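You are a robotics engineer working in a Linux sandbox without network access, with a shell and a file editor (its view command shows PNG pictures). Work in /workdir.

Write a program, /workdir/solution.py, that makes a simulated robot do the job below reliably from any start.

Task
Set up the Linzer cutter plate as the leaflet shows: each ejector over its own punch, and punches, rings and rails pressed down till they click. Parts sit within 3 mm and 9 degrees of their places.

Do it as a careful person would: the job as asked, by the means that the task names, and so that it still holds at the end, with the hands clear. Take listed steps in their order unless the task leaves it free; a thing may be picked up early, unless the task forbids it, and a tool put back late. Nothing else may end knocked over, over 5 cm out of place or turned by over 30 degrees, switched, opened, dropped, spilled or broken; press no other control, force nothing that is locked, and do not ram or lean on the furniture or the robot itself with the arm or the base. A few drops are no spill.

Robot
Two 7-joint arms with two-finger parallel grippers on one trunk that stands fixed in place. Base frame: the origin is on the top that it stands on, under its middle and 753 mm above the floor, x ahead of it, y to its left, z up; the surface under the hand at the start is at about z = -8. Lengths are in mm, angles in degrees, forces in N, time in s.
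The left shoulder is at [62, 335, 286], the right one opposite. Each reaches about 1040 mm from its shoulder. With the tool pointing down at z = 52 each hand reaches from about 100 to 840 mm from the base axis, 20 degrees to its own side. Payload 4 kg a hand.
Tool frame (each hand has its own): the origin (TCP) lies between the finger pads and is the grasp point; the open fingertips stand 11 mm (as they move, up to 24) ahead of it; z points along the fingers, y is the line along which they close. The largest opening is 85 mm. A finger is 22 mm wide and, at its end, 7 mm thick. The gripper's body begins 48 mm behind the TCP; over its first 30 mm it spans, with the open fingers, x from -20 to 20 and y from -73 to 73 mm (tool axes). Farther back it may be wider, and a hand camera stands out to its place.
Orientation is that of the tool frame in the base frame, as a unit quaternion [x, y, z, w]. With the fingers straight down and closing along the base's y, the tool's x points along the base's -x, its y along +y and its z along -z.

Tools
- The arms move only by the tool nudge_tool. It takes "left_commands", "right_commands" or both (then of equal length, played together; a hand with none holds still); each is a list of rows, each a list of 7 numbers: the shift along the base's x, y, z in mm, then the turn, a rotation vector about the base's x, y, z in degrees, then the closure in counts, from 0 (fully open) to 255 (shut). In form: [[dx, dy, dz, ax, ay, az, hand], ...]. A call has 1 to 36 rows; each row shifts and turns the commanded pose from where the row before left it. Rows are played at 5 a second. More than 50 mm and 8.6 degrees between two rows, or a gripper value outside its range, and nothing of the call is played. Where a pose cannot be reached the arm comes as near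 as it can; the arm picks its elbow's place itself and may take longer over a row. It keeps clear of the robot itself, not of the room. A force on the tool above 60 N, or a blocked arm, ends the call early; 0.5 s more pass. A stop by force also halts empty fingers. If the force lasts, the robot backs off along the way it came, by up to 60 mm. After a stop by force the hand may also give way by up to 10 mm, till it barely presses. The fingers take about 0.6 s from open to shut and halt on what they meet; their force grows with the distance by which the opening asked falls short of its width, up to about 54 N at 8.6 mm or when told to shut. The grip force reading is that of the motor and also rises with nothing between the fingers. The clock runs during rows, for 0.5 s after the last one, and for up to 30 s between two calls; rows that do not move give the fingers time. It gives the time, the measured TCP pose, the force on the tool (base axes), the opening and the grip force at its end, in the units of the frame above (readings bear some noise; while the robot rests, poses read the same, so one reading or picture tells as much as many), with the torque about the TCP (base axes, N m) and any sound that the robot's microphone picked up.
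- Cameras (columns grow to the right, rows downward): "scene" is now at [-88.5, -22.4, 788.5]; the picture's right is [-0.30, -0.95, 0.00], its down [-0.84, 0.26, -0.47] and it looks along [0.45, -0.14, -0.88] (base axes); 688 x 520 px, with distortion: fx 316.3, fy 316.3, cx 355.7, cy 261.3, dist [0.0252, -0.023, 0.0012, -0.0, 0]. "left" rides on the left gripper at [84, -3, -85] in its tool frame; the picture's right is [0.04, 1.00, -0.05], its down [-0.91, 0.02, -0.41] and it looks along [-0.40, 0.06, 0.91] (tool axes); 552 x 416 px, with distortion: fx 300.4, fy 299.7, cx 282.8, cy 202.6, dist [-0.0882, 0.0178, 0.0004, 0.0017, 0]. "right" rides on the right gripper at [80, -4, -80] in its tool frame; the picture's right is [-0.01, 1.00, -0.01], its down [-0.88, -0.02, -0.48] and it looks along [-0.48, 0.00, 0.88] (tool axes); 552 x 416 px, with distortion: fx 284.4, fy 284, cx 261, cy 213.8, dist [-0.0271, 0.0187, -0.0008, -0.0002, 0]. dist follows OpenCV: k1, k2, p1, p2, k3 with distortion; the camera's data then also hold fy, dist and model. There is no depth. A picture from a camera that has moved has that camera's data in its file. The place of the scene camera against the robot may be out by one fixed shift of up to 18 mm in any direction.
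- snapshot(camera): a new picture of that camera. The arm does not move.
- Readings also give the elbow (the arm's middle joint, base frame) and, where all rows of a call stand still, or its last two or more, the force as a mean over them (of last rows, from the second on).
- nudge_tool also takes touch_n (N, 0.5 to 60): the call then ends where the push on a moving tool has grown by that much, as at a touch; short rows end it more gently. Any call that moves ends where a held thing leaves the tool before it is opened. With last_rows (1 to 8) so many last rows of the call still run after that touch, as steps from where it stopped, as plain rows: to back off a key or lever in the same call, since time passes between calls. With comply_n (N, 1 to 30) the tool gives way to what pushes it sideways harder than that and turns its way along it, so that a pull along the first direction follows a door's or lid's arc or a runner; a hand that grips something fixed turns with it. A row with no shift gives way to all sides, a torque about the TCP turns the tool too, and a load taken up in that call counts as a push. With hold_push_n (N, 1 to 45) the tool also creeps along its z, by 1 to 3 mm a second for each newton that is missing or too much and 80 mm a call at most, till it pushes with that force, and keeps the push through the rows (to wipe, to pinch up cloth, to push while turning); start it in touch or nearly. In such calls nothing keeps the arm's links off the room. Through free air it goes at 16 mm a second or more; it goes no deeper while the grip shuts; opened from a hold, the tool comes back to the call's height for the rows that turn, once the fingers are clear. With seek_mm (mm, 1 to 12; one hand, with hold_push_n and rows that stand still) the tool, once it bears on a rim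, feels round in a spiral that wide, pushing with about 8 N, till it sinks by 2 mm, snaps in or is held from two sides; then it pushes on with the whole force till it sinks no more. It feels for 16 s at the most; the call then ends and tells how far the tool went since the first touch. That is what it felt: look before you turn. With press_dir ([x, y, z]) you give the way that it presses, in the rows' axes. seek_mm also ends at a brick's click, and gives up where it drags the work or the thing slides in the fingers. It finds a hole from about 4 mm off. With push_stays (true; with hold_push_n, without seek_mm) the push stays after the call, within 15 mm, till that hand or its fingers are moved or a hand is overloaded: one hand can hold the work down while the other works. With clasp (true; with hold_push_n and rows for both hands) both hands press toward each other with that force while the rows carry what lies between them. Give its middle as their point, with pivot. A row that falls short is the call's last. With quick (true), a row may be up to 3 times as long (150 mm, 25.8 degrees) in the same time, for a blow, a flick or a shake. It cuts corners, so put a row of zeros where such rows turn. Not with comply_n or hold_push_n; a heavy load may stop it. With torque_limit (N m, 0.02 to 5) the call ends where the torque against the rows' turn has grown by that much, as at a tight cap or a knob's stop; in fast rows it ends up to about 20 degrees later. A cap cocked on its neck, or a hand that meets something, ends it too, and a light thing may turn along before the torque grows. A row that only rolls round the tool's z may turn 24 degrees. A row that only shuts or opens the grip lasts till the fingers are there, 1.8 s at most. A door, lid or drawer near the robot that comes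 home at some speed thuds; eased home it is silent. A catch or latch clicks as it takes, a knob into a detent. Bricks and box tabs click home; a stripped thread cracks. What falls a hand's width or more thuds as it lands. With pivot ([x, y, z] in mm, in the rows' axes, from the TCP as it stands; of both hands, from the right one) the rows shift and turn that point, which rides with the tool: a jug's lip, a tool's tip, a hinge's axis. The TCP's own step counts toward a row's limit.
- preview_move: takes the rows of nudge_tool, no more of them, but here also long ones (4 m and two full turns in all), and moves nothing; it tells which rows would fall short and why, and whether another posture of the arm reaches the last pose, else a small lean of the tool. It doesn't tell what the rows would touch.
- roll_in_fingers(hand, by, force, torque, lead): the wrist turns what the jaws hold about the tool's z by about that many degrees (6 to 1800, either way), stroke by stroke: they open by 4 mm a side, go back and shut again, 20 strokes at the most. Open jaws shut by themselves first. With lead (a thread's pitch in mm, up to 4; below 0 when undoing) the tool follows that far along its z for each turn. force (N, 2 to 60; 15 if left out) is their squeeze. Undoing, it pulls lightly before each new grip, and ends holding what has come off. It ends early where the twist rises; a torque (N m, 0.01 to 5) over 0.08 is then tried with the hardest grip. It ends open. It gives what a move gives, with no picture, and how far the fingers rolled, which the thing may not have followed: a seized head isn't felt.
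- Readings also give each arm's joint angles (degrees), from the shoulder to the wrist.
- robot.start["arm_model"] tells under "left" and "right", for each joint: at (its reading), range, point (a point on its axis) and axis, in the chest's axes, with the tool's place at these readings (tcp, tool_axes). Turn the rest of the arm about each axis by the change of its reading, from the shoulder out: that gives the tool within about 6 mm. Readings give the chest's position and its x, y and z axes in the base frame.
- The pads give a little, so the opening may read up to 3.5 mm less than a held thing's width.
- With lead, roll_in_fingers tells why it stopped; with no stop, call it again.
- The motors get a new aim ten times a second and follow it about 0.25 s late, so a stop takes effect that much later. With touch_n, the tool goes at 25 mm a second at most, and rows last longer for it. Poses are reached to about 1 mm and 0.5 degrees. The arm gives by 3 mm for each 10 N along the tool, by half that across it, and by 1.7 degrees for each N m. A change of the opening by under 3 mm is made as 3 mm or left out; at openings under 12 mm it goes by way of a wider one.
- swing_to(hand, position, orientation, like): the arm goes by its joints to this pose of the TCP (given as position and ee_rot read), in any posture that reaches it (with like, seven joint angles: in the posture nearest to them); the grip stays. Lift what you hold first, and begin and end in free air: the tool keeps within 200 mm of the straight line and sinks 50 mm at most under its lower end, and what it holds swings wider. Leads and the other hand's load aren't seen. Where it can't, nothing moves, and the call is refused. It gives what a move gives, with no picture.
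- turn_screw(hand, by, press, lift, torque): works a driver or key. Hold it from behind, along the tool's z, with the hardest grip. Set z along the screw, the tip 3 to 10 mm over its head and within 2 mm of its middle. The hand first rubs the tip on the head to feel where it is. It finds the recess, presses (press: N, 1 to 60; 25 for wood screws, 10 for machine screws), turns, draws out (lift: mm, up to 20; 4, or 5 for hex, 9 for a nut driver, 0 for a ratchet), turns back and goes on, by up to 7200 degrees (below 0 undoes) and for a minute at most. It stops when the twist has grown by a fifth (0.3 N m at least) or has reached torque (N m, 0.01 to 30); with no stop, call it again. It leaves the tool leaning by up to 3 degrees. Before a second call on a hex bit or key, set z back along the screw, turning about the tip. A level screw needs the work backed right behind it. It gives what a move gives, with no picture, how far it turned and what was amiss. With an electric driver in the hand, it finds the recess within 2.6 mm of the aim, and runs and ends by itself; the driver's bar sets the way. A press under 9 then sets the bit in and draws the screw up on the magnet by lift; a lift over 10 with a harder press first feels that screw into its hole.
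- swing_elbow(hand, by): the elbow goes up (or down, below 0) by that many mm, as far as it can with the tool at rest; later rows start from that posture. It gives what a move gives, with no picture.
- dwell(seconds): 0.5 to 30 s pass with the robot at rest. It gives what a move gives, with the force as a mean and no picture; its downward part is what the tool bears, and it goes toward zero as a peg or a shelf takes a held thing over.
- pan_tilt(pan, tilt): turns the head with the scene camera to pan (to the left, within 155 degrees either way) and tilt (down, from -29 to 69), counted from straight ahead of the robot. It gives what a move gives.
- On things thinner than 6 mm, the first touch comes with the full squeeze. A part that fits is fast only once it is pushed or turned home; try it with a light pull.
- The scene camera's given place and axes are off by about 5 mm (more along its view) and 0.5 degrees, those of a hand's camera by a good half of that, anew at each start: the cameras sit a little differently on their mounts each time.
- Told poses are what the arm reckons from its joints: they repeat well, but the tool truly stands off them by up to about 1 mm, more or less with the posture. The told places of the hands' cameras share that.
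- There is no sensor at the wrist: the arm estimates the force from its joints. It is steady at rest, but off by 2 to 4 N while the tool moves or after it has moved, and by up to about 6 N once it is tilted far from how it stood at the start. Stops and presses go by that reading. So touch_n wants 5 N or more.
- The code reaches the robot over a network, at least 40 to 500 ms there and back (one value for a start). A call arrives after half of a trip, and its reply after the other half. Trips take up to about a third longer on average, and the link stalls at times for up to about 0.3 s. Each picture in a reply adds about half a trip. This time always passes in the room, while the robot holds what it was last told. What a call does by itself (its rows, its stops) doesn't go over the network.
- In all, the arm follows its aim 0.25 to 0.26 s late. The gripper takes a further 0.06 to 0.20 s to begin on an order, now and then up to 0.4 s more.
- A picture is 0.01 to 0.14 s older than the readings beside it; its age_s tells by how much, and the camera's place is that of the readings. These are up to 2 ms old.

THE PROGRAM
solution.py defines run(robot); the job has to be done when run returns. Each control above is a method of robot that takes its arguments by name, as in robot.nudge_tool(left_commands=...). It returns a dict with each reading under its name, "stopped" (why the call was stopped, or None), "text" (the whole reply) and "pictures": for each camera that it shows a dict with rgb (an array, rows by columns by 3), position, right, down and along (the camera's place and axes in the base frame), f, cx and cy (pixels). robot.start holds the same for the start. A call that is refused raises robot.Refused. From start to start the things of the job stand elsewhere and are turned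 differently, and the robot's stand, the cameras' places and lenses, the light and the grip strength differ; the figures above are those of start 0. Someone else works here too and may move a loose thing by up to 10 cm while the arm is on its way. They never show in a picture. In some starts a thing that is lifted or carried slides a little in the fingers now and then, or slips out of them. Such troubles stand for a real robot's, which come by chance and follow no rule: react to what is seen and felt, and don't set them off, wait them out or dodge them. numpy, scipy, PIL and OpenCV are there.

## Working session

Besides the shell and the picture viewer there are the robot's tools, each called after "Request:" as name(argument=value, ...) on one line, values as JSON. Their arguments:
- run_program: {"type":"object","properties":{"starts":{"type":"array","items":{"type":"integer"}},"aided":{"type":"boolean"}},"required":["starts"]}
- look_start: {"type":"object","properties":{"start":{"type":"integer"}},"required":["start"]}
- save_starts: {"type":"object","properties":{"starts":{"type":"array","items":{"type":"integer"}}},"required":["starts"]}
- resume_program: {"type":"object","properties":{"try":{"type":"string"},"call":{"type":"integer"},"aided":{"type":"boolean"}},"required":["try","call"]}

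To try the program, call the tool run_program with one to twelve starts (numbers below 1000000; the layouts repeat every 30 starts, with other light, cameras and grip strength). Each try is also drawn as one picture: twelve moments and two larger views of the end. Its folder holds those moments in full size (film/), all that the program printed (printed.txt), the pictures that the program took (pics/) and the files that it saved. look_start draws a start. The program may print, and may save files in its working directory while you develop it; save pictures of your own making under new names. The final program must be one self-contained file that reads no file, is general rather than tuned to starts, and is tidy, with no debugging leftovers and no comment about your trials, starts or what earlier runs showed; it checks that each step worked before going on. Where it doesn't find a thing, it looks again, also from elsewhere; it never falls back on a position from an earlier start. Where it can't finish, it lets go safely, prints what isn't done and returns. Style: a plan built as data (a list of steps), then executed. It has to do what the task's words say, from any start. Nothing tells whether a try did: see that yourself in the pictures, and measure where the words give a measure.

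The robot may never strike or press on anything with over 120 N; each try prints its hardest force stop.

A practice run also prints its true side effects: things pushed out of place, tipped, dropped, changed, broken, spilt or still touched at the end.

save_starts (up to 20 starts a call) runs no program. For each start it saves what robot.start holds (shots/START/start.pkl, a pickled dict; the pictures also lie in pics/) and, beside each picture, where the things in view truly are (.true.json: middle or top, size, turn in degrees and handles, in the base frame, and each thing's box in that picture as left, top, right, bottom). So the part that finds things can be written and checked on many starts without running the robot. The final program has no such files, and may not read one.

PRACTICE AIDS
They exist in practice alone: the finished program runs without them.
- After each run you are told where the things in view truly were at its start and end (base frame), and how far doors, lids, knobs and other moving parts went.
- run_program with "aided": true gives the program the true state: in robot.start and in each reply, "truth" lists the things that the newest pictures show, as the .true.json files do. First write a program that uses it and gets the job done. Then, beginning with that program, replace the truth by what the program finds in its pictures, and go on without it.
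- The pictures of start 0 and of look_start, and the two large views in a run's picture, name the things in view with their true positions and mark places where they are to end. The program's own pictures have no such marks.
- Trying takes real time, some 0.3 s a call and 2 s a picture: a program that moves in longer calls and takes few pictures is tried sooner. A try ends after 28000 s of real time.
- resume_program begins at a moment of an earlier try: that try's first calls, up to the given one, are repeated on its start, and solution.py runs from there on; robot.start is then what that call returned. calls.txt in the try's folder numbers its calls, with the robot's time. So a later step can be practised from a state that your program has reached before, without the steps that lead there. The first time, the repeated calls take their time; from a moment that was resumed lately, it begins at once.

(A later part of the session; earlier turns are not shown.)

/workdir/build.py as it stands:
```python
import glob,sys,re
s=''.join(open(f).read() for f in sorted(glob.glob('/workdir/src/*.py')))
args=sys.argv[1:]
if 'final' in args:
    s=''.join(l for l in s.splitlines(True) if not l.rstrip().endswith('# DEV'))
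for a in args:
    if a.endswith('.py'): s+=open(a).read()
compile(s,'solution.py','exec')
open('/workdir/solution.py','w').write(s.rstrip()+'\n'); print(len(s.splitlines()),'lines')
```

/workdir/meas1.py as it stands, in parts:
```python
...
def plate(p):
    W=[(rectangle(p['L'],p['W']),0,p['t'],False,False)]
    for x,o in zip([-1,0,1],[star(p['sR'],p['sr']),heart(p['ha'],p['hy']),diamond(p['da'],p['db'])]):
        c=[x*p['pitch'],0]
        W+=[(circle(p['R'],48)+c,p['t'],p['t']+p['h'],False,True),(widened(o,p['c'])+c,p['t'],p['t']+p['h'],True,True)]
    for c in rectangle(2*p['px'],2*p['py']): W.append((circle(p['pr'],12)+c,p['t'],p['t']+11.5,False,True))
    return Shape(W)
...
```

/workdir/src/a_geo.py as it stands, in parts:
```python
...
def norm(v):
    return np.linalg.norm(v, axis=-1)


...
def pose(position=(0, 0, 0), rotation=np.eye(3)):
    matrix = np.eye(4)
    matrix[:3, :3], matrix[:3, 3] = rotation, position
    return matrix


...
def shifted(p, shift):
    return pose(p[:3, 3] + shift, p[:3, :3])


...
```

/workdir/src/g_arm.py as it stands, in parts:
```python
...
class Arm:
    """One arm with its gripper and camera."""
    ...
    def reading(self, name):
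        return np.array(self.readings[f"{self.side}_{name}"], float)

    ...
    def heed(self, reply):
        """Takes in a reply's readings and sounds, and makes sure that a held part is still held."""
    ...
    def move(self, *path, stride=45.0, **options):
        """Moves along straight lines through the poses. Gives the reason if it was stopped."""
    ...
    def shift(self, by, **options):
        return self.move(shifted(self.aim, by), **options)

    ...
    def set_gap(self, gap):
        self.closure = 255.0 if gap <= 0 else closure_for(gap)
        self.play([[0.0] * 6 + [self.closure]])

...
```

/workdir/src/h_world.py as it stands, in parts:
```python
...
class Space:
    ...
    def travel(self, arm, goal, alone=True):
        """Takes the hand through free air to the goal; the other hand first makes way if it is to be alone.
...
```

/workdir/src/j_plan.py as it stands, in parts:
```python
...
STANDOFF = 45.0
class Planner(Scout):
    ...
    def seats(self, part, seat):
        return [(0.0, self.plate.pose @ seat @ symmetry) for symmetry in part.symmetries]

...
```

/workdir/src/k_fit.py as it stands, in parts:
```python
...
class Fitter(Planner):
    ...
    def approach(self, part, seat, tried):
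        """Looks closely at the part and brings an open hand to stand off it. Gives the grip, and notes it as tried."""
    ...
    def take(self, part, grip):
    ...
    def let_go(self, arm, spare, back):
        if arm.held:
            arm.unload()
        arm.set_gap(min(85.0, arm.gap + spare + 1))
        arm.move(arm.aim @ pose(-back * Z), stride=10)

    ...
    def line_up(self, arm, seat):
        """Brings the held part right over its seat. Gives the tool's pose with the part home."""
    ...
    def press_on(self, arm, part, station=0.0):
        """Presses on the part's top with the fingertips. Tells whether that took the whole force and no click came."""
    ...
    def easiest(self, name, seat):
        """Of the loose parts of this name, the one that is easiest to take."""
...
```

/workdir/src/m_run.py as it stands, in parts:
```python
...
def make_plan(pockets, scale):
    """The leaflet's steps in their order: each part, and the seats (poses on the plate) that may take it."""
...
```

```bash
cd /workdir && for r in 022_start164 023_start178; do echo == $r; sed -n '/===== ring/,/===== rail/p' runs/$r/log.txt | grep -E '=====|heard|press|touched|TROUBLE|standoff|seated' | cut -c1-190; done
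```

```text
== 022_start164
[1321 v83] ===== ring round an ejector call 499
[1337 v86] standoff 0.71 554 [ 0.11 -0.21  0.01] [ 220.48 -105.96   14.49]
[1366 v88] seated? ring 0.8 [ 0.31 -0.21  0.14] [-0.22  0.09 -0.26] click 0 
[1372 v88] touched ring [ 0.07 -0.01  0.21] [0.5 1.3 2.6]
[1376 v88]   press 14 11 F [ 0.2 -0.1 10.6] drift [ 0.2 -0.2 -0.2] 41.2 False
[1383 v88]   press 23 24 F [-0.6  1.4 23.7] drift [-0.4  0.8 -1.8] 44.3 False
[1385 v88]   press 31 31 F [-0.4  1.8 28.8] drift [-0.4  0.8 -0.9] 39.9 False
[1391 v88]   press 37 39 F [-1.7  2.1 36.6] drift [-0.5  1.  -1.7] 41.2 False
[1394 v88]   press 42 45 F [-1.9  2.7 41.1] drift [-0.5  1.2 -1.6] 39.3 False
[1397 v88]   press 46 50 F [-0.9  5.2 42.5] drift [-1.   3.3 -3. ] 40.3 False
[1403 v88]   reply left nudge_tool 4 {} 989.3 [345.8, 29.3, 62.9] F [-1.1, 2.0, 0.9] gap 44.7 ['heard: pop', 'stopped in row 1 (left hand): the held thing left the tool; the commanded pose i
[1420 v88] touched ring [0.07 0.19 1.61] [0.1 0.9 1.4]
[1424 v88]   press 14 13 F [ 1.2  1.4 13.1] drift [-0.2  0.1 -0.3] 41.2 False
[1429 v88]   press 23 22 F [ 0.1  1.4 22.7] drift [-0.2 -0.2 -0.2] 39.3 False
[1433 v88]   press 31 31 F [ 0.1  0.3 30.5] drift [-0.3 -0.1 -0.3] 39.3 False
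[1436 v88]   reply left nudge_tool 1 {} 1008.0 [347.3, 24.5, 66.1] F [0.6, 0.0, 34.0] gap 39.3 ['heard: snap']
[1436 v88]   press 37 37 F [ 0.6  0.  34. ] drift [ 0.1 -0.5 -1.5] 39.3 True
[1447 v88] touched ring [-0.53 -0.11  0.21] [-0.2  1.9  0.5]
[1451 v88]   press 14 14 F [ 0.6  1.3 12.7] drift [ 0.   0.2 -0.2] 40.7 False
[1454 v88]   press 23 24 F [ 0.9  1.4 22. ] drift [ 0.   0.1 -0.4] 41.2 False
[1460 v88]   press 31 33 F [-0.2  0.4 32.1] drift [ 0.   0.  -0.3] 40.3 False
[1463 v88]   press 37 38 F [ 0.7 -0.2 36. ] drift [ 0.   0.1 -0.3] 40.3 False
[1466 v88]   press 42 44 F [ 1.1  1.  43. ] drift [-0.1  0.  -0.4] 40.3 False
[1469 v88]   press 46 47 F [ 0.3 -0.3 45.1] drift [ 0.   0.  -0.4] 40.3 False
[1472 v88]   press 46 48 F [-0.2  0.4 47.3] drift [ 0.   0.  -0.4] 40.3 False
[1488 v88] touched star punch [ 0.07 -0.21  1.21] [-0.1  0.6  1.7]
[1492 v88]   press 14 12 F [ 0.8  1.2 13.3] drift [-0.3  0.2 -0.1] 0.0 False
[1496 v88]   press 23 22 F [ 0.8  0.6 21. ] drift [-0.1  0.1 -0.2] 0.0 False
[1499 v88]   press 31 32 F [-0.1 -1.3 28.7] drift [-0.2  0.2 -0.2] 0.0 False
[1503 v88]   press 37 40 F [-0.7 -0.2 37.3] drift [ 0.   0.  -0.4] 0.0 False
[1507 v88]   reply left nudge_tool 1 {} 1045.7 [346.9, 24.4, 67.8] F [2.6, -1.2, 41.7] gap 0.0 ['heard: snap']
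[1507 v88]   press 42 45 F [ 2.6 -1.2 41.7] drift [-0.3 -0.2 -1. ] 0.0 True
[1513 v88] ===== ring round an ejector call 587
[1532 v91] standoff 0.66 580 [-0.07 -0.3   0.02] [ 246.53 -258.89   26.45]
[1563 v93] seated? ring 0.78 [ 0.64 -0.48  0.12] [-0.06  0.08  0.18] click 2 
[1568 v93] touched ring [ 0.02 -0.25 -0.07] [-1.3  1.6  4.1]
[1573 v93]   press 14 10 F [-1.2  0.5 10.8] drift [-0.1  0.  -0.1] 40.7 False
[1579 v93]   press 23 22 F [ 0.6  0.8 21.9] drift [ 0.2 -0.6 -0.2] 38.0 False
[1582 v93]   press 31 31 F [ 0.7 -0.1 31.5] drift [ 0.  -0.4 -0.4] 38.9 False
[1586 v93]   press 37 37 F [-1.1 -1.3 36.4] drift [ 0.4 -0.8 -0.5] 38.9 False
[1589 v93]   press 42 42 F [-0.3  0.2 42.1] drift [ 0.1 -0.4 -0.6] 39.3 False
[1592 v93]   press 46 46 F [-0.2 -0.9 44.4] drift [ 0.2 -0.5 -0.6] 39.3 False
[1595 v93]   press 46 48 F [-0.4 -0.7 46.1] drift [ 0.4 -0.6 -0.7] 39.7 False
[1608 v93] TROUBLE the ring does not click there
[1630 v96] standoff 0.87 313 [-0.06 -0.12 -0.16] [341.46 -52.81  28.7 ]
[1658 v98] seated? ring 0.88 [-0.46  0.68  1.32] [-0.   -0.19  0.26] click 3 
[1664 v98] touched ring [ 0.07 -0.2   1.61] [-0.4  0.9  3. ]
[1668 v98]   press 14 11 F [ 0.9  0.2 11.4] drift [-0.3  0.2 -0.2] 40.7 False
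[1671 v98]   press 23 23 F [ 0.   0.9 23. ] drift [-0.7  0.2 -0.5] 41.6 False
[1675 v98]   press 31 31 F [-0.3  0.7 30.9] drift [-0.3  0.2 -0.4] 39.7 False
[1678 v98]   press 37 37 F [ 0.   1.5 35.2] drift [-0.4  0.  -0.4] 39.7 False
[1680 v98]   reply right nudge_tool 1 {} 1177.6 [336.2, -131.4, 66.7] F [1.3, 0.8, 40.7] gap 39.7 ['heard: snap']
[1680 v98]   press 43 44 F [ 1.3  0.8 40.7] drift [ 0.3  0.  -1.2] 39.7 True
[1685 v98] ===== ring round an ejector call 673
[1708 v101] standoff 0.71 540 [ 0.62 -0.42 -0.24] [ 207.62 -315.41   24.87]
[1738 v103] seated? ring 0.8 [-0.48 -0.99  1.31] [ 0.17 -0.11  0.31] click 2 
[1745 v103] touched ring [ 0.67 -0.7   1.19] [-1.2  2.   5.6]
[1748 v103]   press 14 8 F [-1.   1.5  7.6] drift [-0.1  0.1  0. ] 40.7 False
[1753 v103]   press 23 24 F [ 1.3  0.9 23.4] drift [-0.4  0.4 -0.1] 39.3 False
[1757 v103]   press 31 31 F [-1.   1.1 30.7] drift [-0.3  0.2 -0.2] 39.3 False
[1761 v103]   press 37 38 F [ 0.3  0.8 36.6] drift [-0.5  0.4 -0.3] 39.3 False
[1763 v103]   reply left nudge_tool 1 {} 1250.1 [340.8, -53.1, 66.0] F [-0.4, 1.4, 41.4] gap 39.7 ['heard: snap']
[1763 v103]   press 42 43 F [-0.4  1.4 41.4] drift [-0.7  0.5 -1.4] 39.7 True
[1769 v103] ===== rail on a pair of pins call 720
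== 023_start178
[1249 v65] ===== ring round an ejector call 390
[1269 v68] standoff 0.73 557 [ 0.38 -0.1   0.02] [192.87 -93.94  11.57]
[1296 v70] seated? ring 0.93 [-0.27  0.12 -0.4 ] [ 0.15 -0.38 -0.33] click 2 
[1301 v70] touched ring [-0.2  -0.75  0.64] [ 0.3 -2.   2.4]
[1304 v70]   press 14 12 F [ 1.7 -1.2 11.2] drift [-0.1 -0.1 -0.2] 35.6 False
[1308 v70]   press 23 23 F [ 1.8 -2.4 20.1] drift [ 0.  -0.1 -0.3] 35.6 False
[1311 v70]   press 31 34 F [ 0.4 -2.9 31.5] drift [ 0.  -0.2 -0.5] 36.0 False
[1314 v70]   press 37 40 F [ 1.5 -3.1 35.7] drift [ 0.   0.  -0.5] 36.4 False
[1317 v70]   press 42 46 F [ 2.3 -3.1 42.5] drift [ 0.1  0.4 -0.7] 36.4 False
[1322 v70]   press 46 50 F [ 0.9 -6.6 35.7] drift [-0.9 -1.1 -3. ] 40.7 False
[1326 v70]   reply left nudge_tool 3 {} 764.9 [339.1, 129.5, 61.0] F [-0.8, -2.9, -1.0] gap 33.6 ['heard: pop, snap', 'stopped in row 3 (left hand): the held thing left the tool; the command
[1335 v70] touched ring [ 0.4  -0.45  0.44] [-0.7 -1.7  3.5]
[1339 v70]   press 14 10 F [-0.1 -1.2 11. ] drift [0.1 0.3 0.2] 34.0 False
[1342 v70]   press 23 22 F [ 1.2 -1.1 21.4] drift [ 0.   0.2 -0.1] 34.4 False
[1344 v70]   press 31 32 F [ 0.9 -2.5 30.2] drift [ 0.1  0.  -0.3] 34.4 False
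[1347 v70]   press 37 39 F [ 0.9 -2.5 37.3] drift [ 0.   0.  -0.5] 34.9 False
[1349 v70]   press 42 44 F [ 1.  -4.1 39.1] drift [ 0.   0.1 -0.5] 34.9 False
[1352 v70]   press 46 51 F [ 1.  -3.7 46.2] drift [ 0.  -0.3 -0.8] 35.1 False
[1354 v70]   press 46 50 F [ 1.2 -3.7 45.9] drift [ 0.  -0.2 -0.8] 35.1 False
[1371 v70] touched star punch [-0.3  -0.45  1.52] [-0.7 -2.   1. ]
[1374 v70]   press 14 13 F [ 0.  -2.3 11.6] drift [ 0.1  0.3 -0.3] 0.0 False
[1377 v70]   reply left nudge_tool 2 {} 794.8 [339.3, 130.2, 62.6] F [0.2, -1.9, 21.4] gap 0.0 ['heard: snap']
[1377 v70]   press 23 24 F [ 0.2 -1.9 21.4] drift [-0.1  0.3 -1. ] 0.0 True
[1380 v70] ===== ring round an ejector call 460
[1396 v73] standoff 0.74 557 [ 0.31 -0.06 -0.02] [ 402.27 -153.66   22.68]
[1424 v75] seated? ring 0.94 [-0.4  -0.46  0.36] [ 0.64  0.14 -0.37] click 4 
[1430 v75] touched ring [ 0.02 -0.06  1.61] [ 0.2 -0.6  1.6]
[1434 v75]   press 14 12 F [-1.2 -1.3 13.5] drift [ 0.2  0.1 -0.3] 36.4 False
[1438 v75]   press 23 22 F [ 0.1 -0.1 22.4] drift [-0.3  0.2 -0.2] 34.0 False
[1441 v75]   press 31 30 F [-0.8 -0.5 30.3] drift [-0.2  0.2 -0.4] 34.4 False
[1443 v75]   reply left nudge_tool 1 {} 850.6 [346.6, 63.2, 61.3] F [0.0, -3.0, 34.0] gap 34.4 ['heard: snap']
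[1443 v75]   press 37 37 F [ 0. -3. 34.] drift [-0.4  0.  -1.4] 34.4 True
[1448 v75] ===== ring round an ejector call 502
[1462 v78] standoff 0.61 567 [-0.35  0.42  0.09] [ 273.99 -163.84   22.53]
[1485 v80] seated? ring 0.96 [0.48 0.42 1.  ] [-0.08  0.06  0.36] click 5 
[1490 v80] touched ring [-0.54 -0.42  1.91] [ 0.  -0.9  5.2]
[1492 v80]   press 14 9 F [ 2.3 -1.9  7.8] drift [-0.3  0.1 -0.1] 35.1 False
[1496 v80]   press 23 24 F [ 1.1 -1.5 23.6] drift [-0.6  0.1 -0.5] 36.0 False
[1499 v80]   press 31 31 F [ 0.4 -1.1 31.2] drift [-0.4  0.1 -0.7] 36.0 False
[1501 v80]   press 37 37 F [ 1.5 -1.9 36.4] drift [-0.4  0.  -0.9] 36.4 False
[1504 v80]   reply left nudge_tool 1 {} 902.5 [352.1, -6.1, 61.1] F [2.0, -2.2, 39.7] gap 36.4 ['heard: snap']
[1504 v80]   press 42 43 F [ 2.  -2.2 39.7] drift [-0.2  0.1 -1.8] 36.4 True
[1508 v80] ===== rail on a pair of pins call 540
```

```bash
cd /workdir; sed -n '/===== ring/,/===== rail/p' runs/023_start174/log.txt | grep -E '=====|heard|touched|TROUBLE|seated|lowered|sought' | cut -c1-150; python3 - <<'E'
import glob,re,numpy as np
rows=[]
for f in sorted(glob.glob('/workdir/runs/02[0-3]*/log.txt')+glob.glob('/workdir/runs/019*/log.txt')):
    t=open(f).read()
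    for m in re.finditer(r'lowered off \[([^\]]*)\][^\n]*F \[([^\]]*)\]((?:(?!lowered off).)*?)seated\? ring \S+ \[([^\]]*)\](.*?)(TROUBLE|=====)',t,re.S):
        k=re.search(r'touched ring \[([^\]]*)\] \[([^\]]*)\]',m[5])
        if k: rows.append((m[6]=='=====' and 'pop' not in m[5],float(m[1].split()[2]),float(m[2].split()[2]),float(m[4].split()[2]),float(k[1].split()[2]),'sought' in m[3],'pop' in m[5]))
R=np.array(rows); np.set_printoptions(precision=1,suppress=True,linewidth=200)
for ok in (1,0):
    S=R[R[:,0]==ok]; print(ok,len(S),'pops',S[:,6].sum()); print(' lowered',np.sort(S[S[:,5]==0,1])); print(' seen',np.sort(S[:,3])); print(' touched',np.sort(S[:,4]))
E
```

```text
[1097 v60] ===== ring round an ejector call 342
[1137 v64] lowered off [-0.33 -0.34  1.15] [-0.24 -0.03 -0.02] F [-1.5 -0.1  0.8] gap 46.8 click 0
[1142 v65] seated? ring 0.94 [-0.34 -0.25  0.53] [ 0.08 -0.02  0.31] click 0 
[1146 v65] touched ring [0.1  0.   0.43] [-1.   0.2  3.2]
[1178 v65] TROUBLE the ring does not click there
[1223 v69] lowered off [-0.4   0.67  1.03] [-0.22  0.09 -0.37] F [ 0.3 -0.1  0.7] gap 46.8 click 0
[1228 v70] seated? ring 0.96 [-0.31  0.25  0.52] [-0.01 -0.3  -0.56] click 0 
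[1235 v70] touched ring [0.17 0.05 0.41] [-0.8 -1.   0.7]
[1261 v70] TROUBLE the ring does not click there
[1308 v74] lowered off [-0.13 -0.45  1.67] [-0.04 -0.25  0.22] F [-1.2 -0.6  5.1] gap 46.8 click 3
[1313 v75] seated? ring 0.95 [ 0.67 -0.62  0.7 ] [-0.06 -0.06  0.3 ] click 3 
[1318 v75] touched ring [ 0.49 -0.2   1.8 ] [-1.2 -0.5  4.7]
[1328 v75]   reply left nudge_tool 2 {} 693.5 [323.0, -234.0, 60.7] F [0.1, -1.3, 31.4] gap 37.6 ['heard: snap']
[1333 v75] ===== ring round an ejector call 478
[1384 v79] lowered off [0.21 0.53 5.82] [-0.08 -0.11  0.13] F [ 0.8 -0.2  0.2] gap 46.8 click 0
[1455 v79] sought off [-0.79 -2.07 -3.58] [ 0.27 -0.41  0.45] F [-1.  -0.8 -1.6] gap 46.8 click 0
[1459 v80] seated? ring 0.96 [ 0.41 -0.27  0.53] [-0.21 -0.23  0.51] click 0 
[1463 v80] touched ring [0.07 0.11 0.6 ] [-1.2  0.1  2.6]
[1487 v80] TROUBLE the ring does not click there
[1525 v84] lowered off [0.7  0.49 5.78] [-0.02  0.03 -0.16] F [-0.8  1.4  0.4] gap 46.8 click 0
[1584 v84] sought off [-3.6  -0.01  2.48] [ 0.11 -0.53 -0.09] F [ 4.6 -3.1  1.3] gap 46.8 click 0
[1589 v85] seated? ring 0.97 [-0.38 -0.59  1.54] [ 0.23  0.01 -0.29] click 0 
[1594 v85] touched ring [-0.21  0.14  1.69] [-0.5 -0.2  1. ]
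[1603 v85]   reply right nudge_tool 1 {} 850.7 [326.9, -161.0, 61.1] F [0.5, 0.8, 29.8] gap 35.2 ['heard: snap']
[1607 v85] ===== ring round an ejector call 575
[1645 v89] lowered off [-0.65 -0.4   0.74] [-0.27  0.27 -0.08] F [-1.9 -2.8  4.1] gap 46.8 click 4
[1649 v90] seated? ring 0.9 [-0.63  0.21  1.27] [-0.61  1.   -0.62] click 4 
[1655 v90] touched ring [ 0.08 -0.51  1.84] [ 2.9 -1.   1. ]
[1669 v90]   reply left nudge_tool 1 {} 907.1 [334.5, -92.4, 61.0] F [1.6, -1.8, 35.0] gap 35.2 ['heard: snap']
[1674 v90] ===== rail on a pair of pins call 618
1 100 pops 0.0
 lowered [0.3 0.4 0.7 0.9 1.1 1.2 1.2 1.3 1.4 1.4 1.4 1.4 1.5 1.5 1.5 1.6 1.6 1.6 1.7 1.7 1.7 1.7 1.7 1.7 1.8 1.8 1.8 1.8 1.8 1.8 1.8 1.8 1.9 1.9 1.9 1.9 1.9 1.9 1.9 1.9 1.9 1.9 1.9 1.9 1.9 1.9 2.  2.  2.
 2.  2.  2.1 2.1 2.1 2.1 2.1 2.1 2.1 2.1 2.2 2.2 2.2 2.2 2.2 2.3 2.3 2.3 2.4 2.4 2.4 2.4 2.4 2.4 2.4 2.4 2.4 2.5 2.5 2.5 2.5 2.5 2.5 2.6 2.6 2.6 2.6 2.6 2.6 2.8 2.9 2.9 3.  3.1 3.4]
 seen [-0.5 -0.4 -0.4 -0.2 -0.1 -0.1  0.1  0.1  0.1  0.2  0.2  0.2  0.3  0.4  0.4  0.4  0.4  0.4  0.4  0.4  0.5  0.5  0.5  0.5  0.6  0.6  0.6  0.6  0.6  0.6  0.6  0.7  0.7  0.7  0.7  0.7  0.7  0.7  0.8
  0.8  0.8  0.8  0.8  0.8  0.8  0.9  0.9  0.9  0.9  0.9  0.9  1.   1.   1.   1.   1.   1.   1.   1.   1.   1.   1.   1.   1.1  1.1  1.1  1.1  1.1  1.1  1.1  1.1  1.2  1.2  1.2  1.2  1.2  1.2  1.2
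  1.2  1.3  1.3  1.3  1.3  1.3  1.3  1.4  1.4  1.4  1.4  1.4  1.4  1.4  1.5  1.5  1.5  1.5  1.6  1.6  1.7  1.8]
 touched [0.9 0.9 1.2 1.2 1.3 1.3 1.4 1.4 1.4 1.4 1.4 1.5 1.5 1.5 1.5 1.6 1.6 1.6 1.6 1.6 1.6 1.6 1.6 1.6 1.6 1.6 1.6 1.7 1.7 1.7 1.7 1.7 1.7 1.7 1.7 1.7 1.7 1.8 1.8 1.8 1.8 1.8 1.8 1.8 1.8 1.8 1.8 1.8 1.8
 1.8 1.8 1.8 1.9 1.9 1.9 1.9 1.9 1.9 1.9 1.9 1.9 1.9 1.9 2.  2.  2.  2.  2.  2.1 2.1 2.1 2.1 2.1 2.1 2.1 2.1 2.2 2.2 2.2 2.2 2.2 2.3 2.3 2.3 2.3 2.3 2.3 2.3 2.4 2.4 2.4 2.4 2.5 2.5 2.5 2.5 2.6 2.6
 2.9 3.1]
0 36 pops 5.0
 lowered [0.1 0.3 0.3 0.4 0.4 0.4 0.5 0.5 0.5 0.6 0.6 0.6 0.6 0.6 0.7 0.8 0.8 0.9 0.9 0.9 1.  1.  1.  1.1 1.1 1.1 1.1 1.1 1.2 1.2 1.2 1.2 2.5 3. ]
 seen [-1.1 -0.9 -0.8 -0.8 -0.8 -0.6 -0.6 -0.6 -0.5 -0.5 -0.4 -0.4 -0.3 -0.2 -0.2 -0.2 -0.2 -0.1 -0.1 -0.   0.1  0.1  0.1  0.1  0.2  0.3  0.3  0.4  0.5  0.5  0.5  0.5  0.5  0.5  0.6  0.8]
 touched [-0.1  0.1  0.2  0.2  0.2  0.3  0.3  0.3  0.3  0.4  0.4  0.4  0.5  0.5  0.5  0.5  0.5  0.6  0.6  0.6  0.6  0.6  0.6  0.7  0.7  0.7  0.8  0.9  0.9  0.9  1.   1.1  1.3  2.2  2.2  3.6]
```

```bash
cd /workdir && cat > src/z_exp.py <<'E'
def dev_run(w):  # DEV
    try:  # DEV
        step = make_plan(w.pockets, w.scale)[w.done]; seat = step.seats[0]; part = w.easiest('ring', seat)  # DEV
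        real = Arm.press; Arm.press = lambda s, most: False  # DEV
        grip = w.approach(part, seat, []); arm = grip.arm; w.take(part, grip)  # DEV
        seat = min((seat @ y for y in part.symmetries), key=lambda s: norm((w.plate.pose @ s - grip.goal)[:3, 0]))  # DEV
        home = w.line_up(arm, seat); hold = arm.hold  # DEV
        arm.move(shifted(home, 8 * Z), stride=2, touch_n=7)  # DEV
        for h in np.arange(7, -0.1, -0.7):  # DEV
            arm.move(shifted(home, h * Z)); arm.heed(w.robot.dwell(seconds=1.5)); log('EXP slow', round(h, 1), (arm.tool - home)[:3, 3], arm.reading('force'))  # DEV
        for h in (None, 3.5, 9, -4, -9):  # DEV
            if h:  # DEV
                arm.set_gap(62); w.travel(arm, home @ pose(-40 * Z)); arm.move(home, stride=5); arm.set_gap(0); arm.shift(abs(h) * Z, stride=2)  # DEV
                if h < 0: arm.shift(h * Z, stride=2, touch_n=7)  # DEV
            w.let_go(arm, 8, STANDOFF); part.pose = w.plate.pose @ seat; arm.heed(w.robot.dwell(seconds=3))  # DEV
            log('EXP', h); w.press_on(arm, part)  # DEV
    except Exception:  # DEV
        import traceback; print(traceback.format_exc()[-700:])  # DEV
E
echo '{"state": "/workdir/runs/023_start174/state0342.pkl"}' > cfg.json; python3 build.py; rm src/z_exp.py
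```

```text
2080 lines
```

Request:
resume_program(try="023_start174", call=342)

```text
start 174: the program ran to its end; ended at 692 s after 125 calls; force stops 0; side effects: none; picture: runs/025_start174/film.png
truly, at the start (base frame, mm): star ejector middle [399.0, 92.0, 17.0], turned -141.0 degrees; heart ejector middle [231.0, -46.0, 4.0], turned 57.0 degrees; diamond ejector middle [495.0, 176.0, 17.0], turned 11.0 degrees; star punch middle [436.0, 275.0, 11.0], turned -143.0 degrees; fluted ring middle [244.0, -361.0, 23.0], turned -119.0 degrees; heart punch middle [210.0, -128.0, 8.0], turned 161.0 degrees; fluted ring middle [238.0, -586.0, 11.0], turned 114.0 degrees; diamond punch middle [248.0, 120.0, 19.0], turned 79.0 degrees; fluted ring middle [465.0, -421.0, 11.0], turned 174.0 degrees; roller rail middle [282.0, -433.0, 23.0], turned -122.0 degrees; roller rail middle [380.0, -442.0, 23.0], turned -103.0 degrees; green towel middle [218.0, -739.0, 23.0], its own corners [[258.0, -702.0, 0.0], [110.0, -771.0, 24.0], [243.0, -683.0, -2.0], [366.0, -731.0, 2.0]], 16% lying open; punch board middle [361.0, 103.0, 3.0], turned -96.0 degrees; cutter plate leaflet middle [571.0, -188.0, 122.0], turned -96.0 degrees; cutter plate middle [331.0, -164.0, 10.0], turned -96.0 degrees; ring board middle [281.0, -432.0, 3.0], turned -99.0 degrees
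truly, at the end (base frame, mm): star ejector middle [338.0, -91.0, 22.0], turned -168.0 degrees; heart ejector middle [330.0, -163.0, 22.0], turned -96.0 degrees; diamond ejector middle [323.0, -234.0, 22.0], turned -96.0 degrees; star punch middle [337.0, -92.0, 24.0], turned 120.0 degrees; fluted ring middle [244.0, -361.0, 23.0], turned -119.0 degrees; heart punch middle [330.0, -163.0, 24.0], turned -96.0 degrees; fluted ring middle [238.0, -586.0, 11.0], turned 114.0 degrees; diamond punch middle [322.0, -234.0, 24.0], turned -96.0 degrees; fluted ring middle [338.0, -91.0, 24.0], turned -125.0 degrees; roller rail middle [282.0, -433.0, 23.0], turned -122.0 degrees; roller rail middle [380.0, -442.0, 23.0], turned -103.0 degrees; cutter plate middle [330.0, -163.0, 10.0], turned -96.0 degrees; punch board middle [360.0, 104.0, 3.0], turned -97.0 degrees; cutter plate leaflet middle [571.0, -188.0, 122.0], turned -96.0 degrees; ring board middle [281.0, -432.0, 3.0], turned -99.0 degrees
```

```bash
cd /workdir && grep -E 'EXP|touched|heard' $(ls -d runs/025*)/log.txt | cut -c1-150
```

```text
[523 v4] EXP slow 7.0 [0.09 0.04 6.22] [-0.9  0.9 -1. ]
[526 v4] EXP slow 6.3 [0.09 0.04 6.22] [-1.1  0.8 -1. ]
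[533 v4] EXP slow 5.6 [-0.41  0.04  4.82] [-1.3  0.6 -0.2]
[539 v4] EXP slow 4.9 [-0.41  0.04  3.72] [-1.3  0.  -0.6]
[542 v4] EXP slow 4.2 [-0.41  0.04  3.72] [-1.2  0.1 -0.6]
[546 v4] EXP slow 3.5 [-0.41  0.24  2.92] [-1.  -0.3 -0.6]
[550 v4] EXP slow 2.8 [-0.31  0.04  1.82] [-1.   0.1 -1.2]
[554 v4] EXP slow 2.1 [-0.31  0.04  1.82] [-1.   0.1 -1.1]
[563 v4] EXP slow 1.4 [-0.31  0.14  1.32] [-1.5  0.3  1. ]
[572 v4] EXP slow 0.7 [-0.41  0.04  1.22] [-1.7 -0.1  2.4]
[582 v4] EXP slow -0.0 [-0.41  0.04  1.22] [-2.1 -0.5  5. ]
[589 v4] EXP None
[595 v4] touched ring [-0.08 -0.3   0.55] [-0.8 -0.3  4.4]
[614 v4] EXP 3.5
[620 v4] touched ring [0.12 0.5  0.85] [-1.  -0.1  0.1]
[637 v4] EXP 9
[643 v4] touched ring [-0.98  0.4   0.55] [ 0.9 -0.3 -0.6]
[661 v4] EXP -4
[666 v4] touched ring [0.82 0.3  0.75] [-0.8 -0.6  3.1]
[689 v4] EXP -9
[696 v4] touched ring [0.12 0.   0.95] [ 0.1 -0.4 -0.1]
```

```bash
cd /workdir && echo '{}' > cfg.json && ls src && python3 build.py final && wc -l solution.py && awk 'length>120{print FILENAME": "FNR": "length}' src/*.py | head -60
```

```text
a_geo.py
b_shape.py
c_parts.py
d_view.py
e_match.py
g_arm.py
h_world.py
i_scout.py
j_plan.py
k_fit.py
m_run.py
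y_dev.py
1980 lines
1980 solution.py
src/c_parts.py: 60: 126
src/d_view.py: 73: 125
src/e_match.py: 125: 125
src/e_match.py: 175: 122
src/g_arm.py: 89: 124
src/g_arm.py: 265: 122
src/g_arm.py: 266: 152
src/h_world.py: 90: 124
src/h_world.py: 102: 247
src/h_world.py: 103: 141
src/h_world.py: 134: 123
src/h_world.py: 149: 158
src/h_world.py: 151: 186
src/i_scout.py: 70: 126
src/i_scout.py: 89: 171
src/i_scout.py: 100: 170
src/i_scout.py: 164: 124
src/i_scout.py: 167: 134
src/i_scout.py: 246: 277
src/i_scout.py: 257: 122
src/i_scout.py: 298: 121
src/i_scout.py: 302: 124
src/i_scout.py: 306: 249
src/j_plan.py: 52: 124
src/j_plan.py: 98: 121
src/j_plan.py: 131: 142
src/j_plan.py: 189: 122
src/j_plan.py: 202: 270
src/k_fit.py: 50: 133
src/k_fit.py: 67: 121
src/k_fit.py: 73: 122
src/k_fit.py: 82: 260
src/k_fit.py: 89: 122
src/k_fit.py: 133: 124
src/k_fit.py: 173: 191
src/k_fit.py: 194: 124
src/k_fit.py: 200: 190
src/k_fit.py: 202: 129
src/k_fit.py: 253: 130
src/y_dev.py: 6: 189
src/y_dev.py: 12: 132
src/y_dev.py: 14: 237
src/y_dev.py: 16: 148
src/y_dev.py: 20: 175
src/y_dev.py: 23: 190
src/y_dev.py: 25: 135
src/y_dev.py: 31: 204
src/y_dev.py: 37: 135
```

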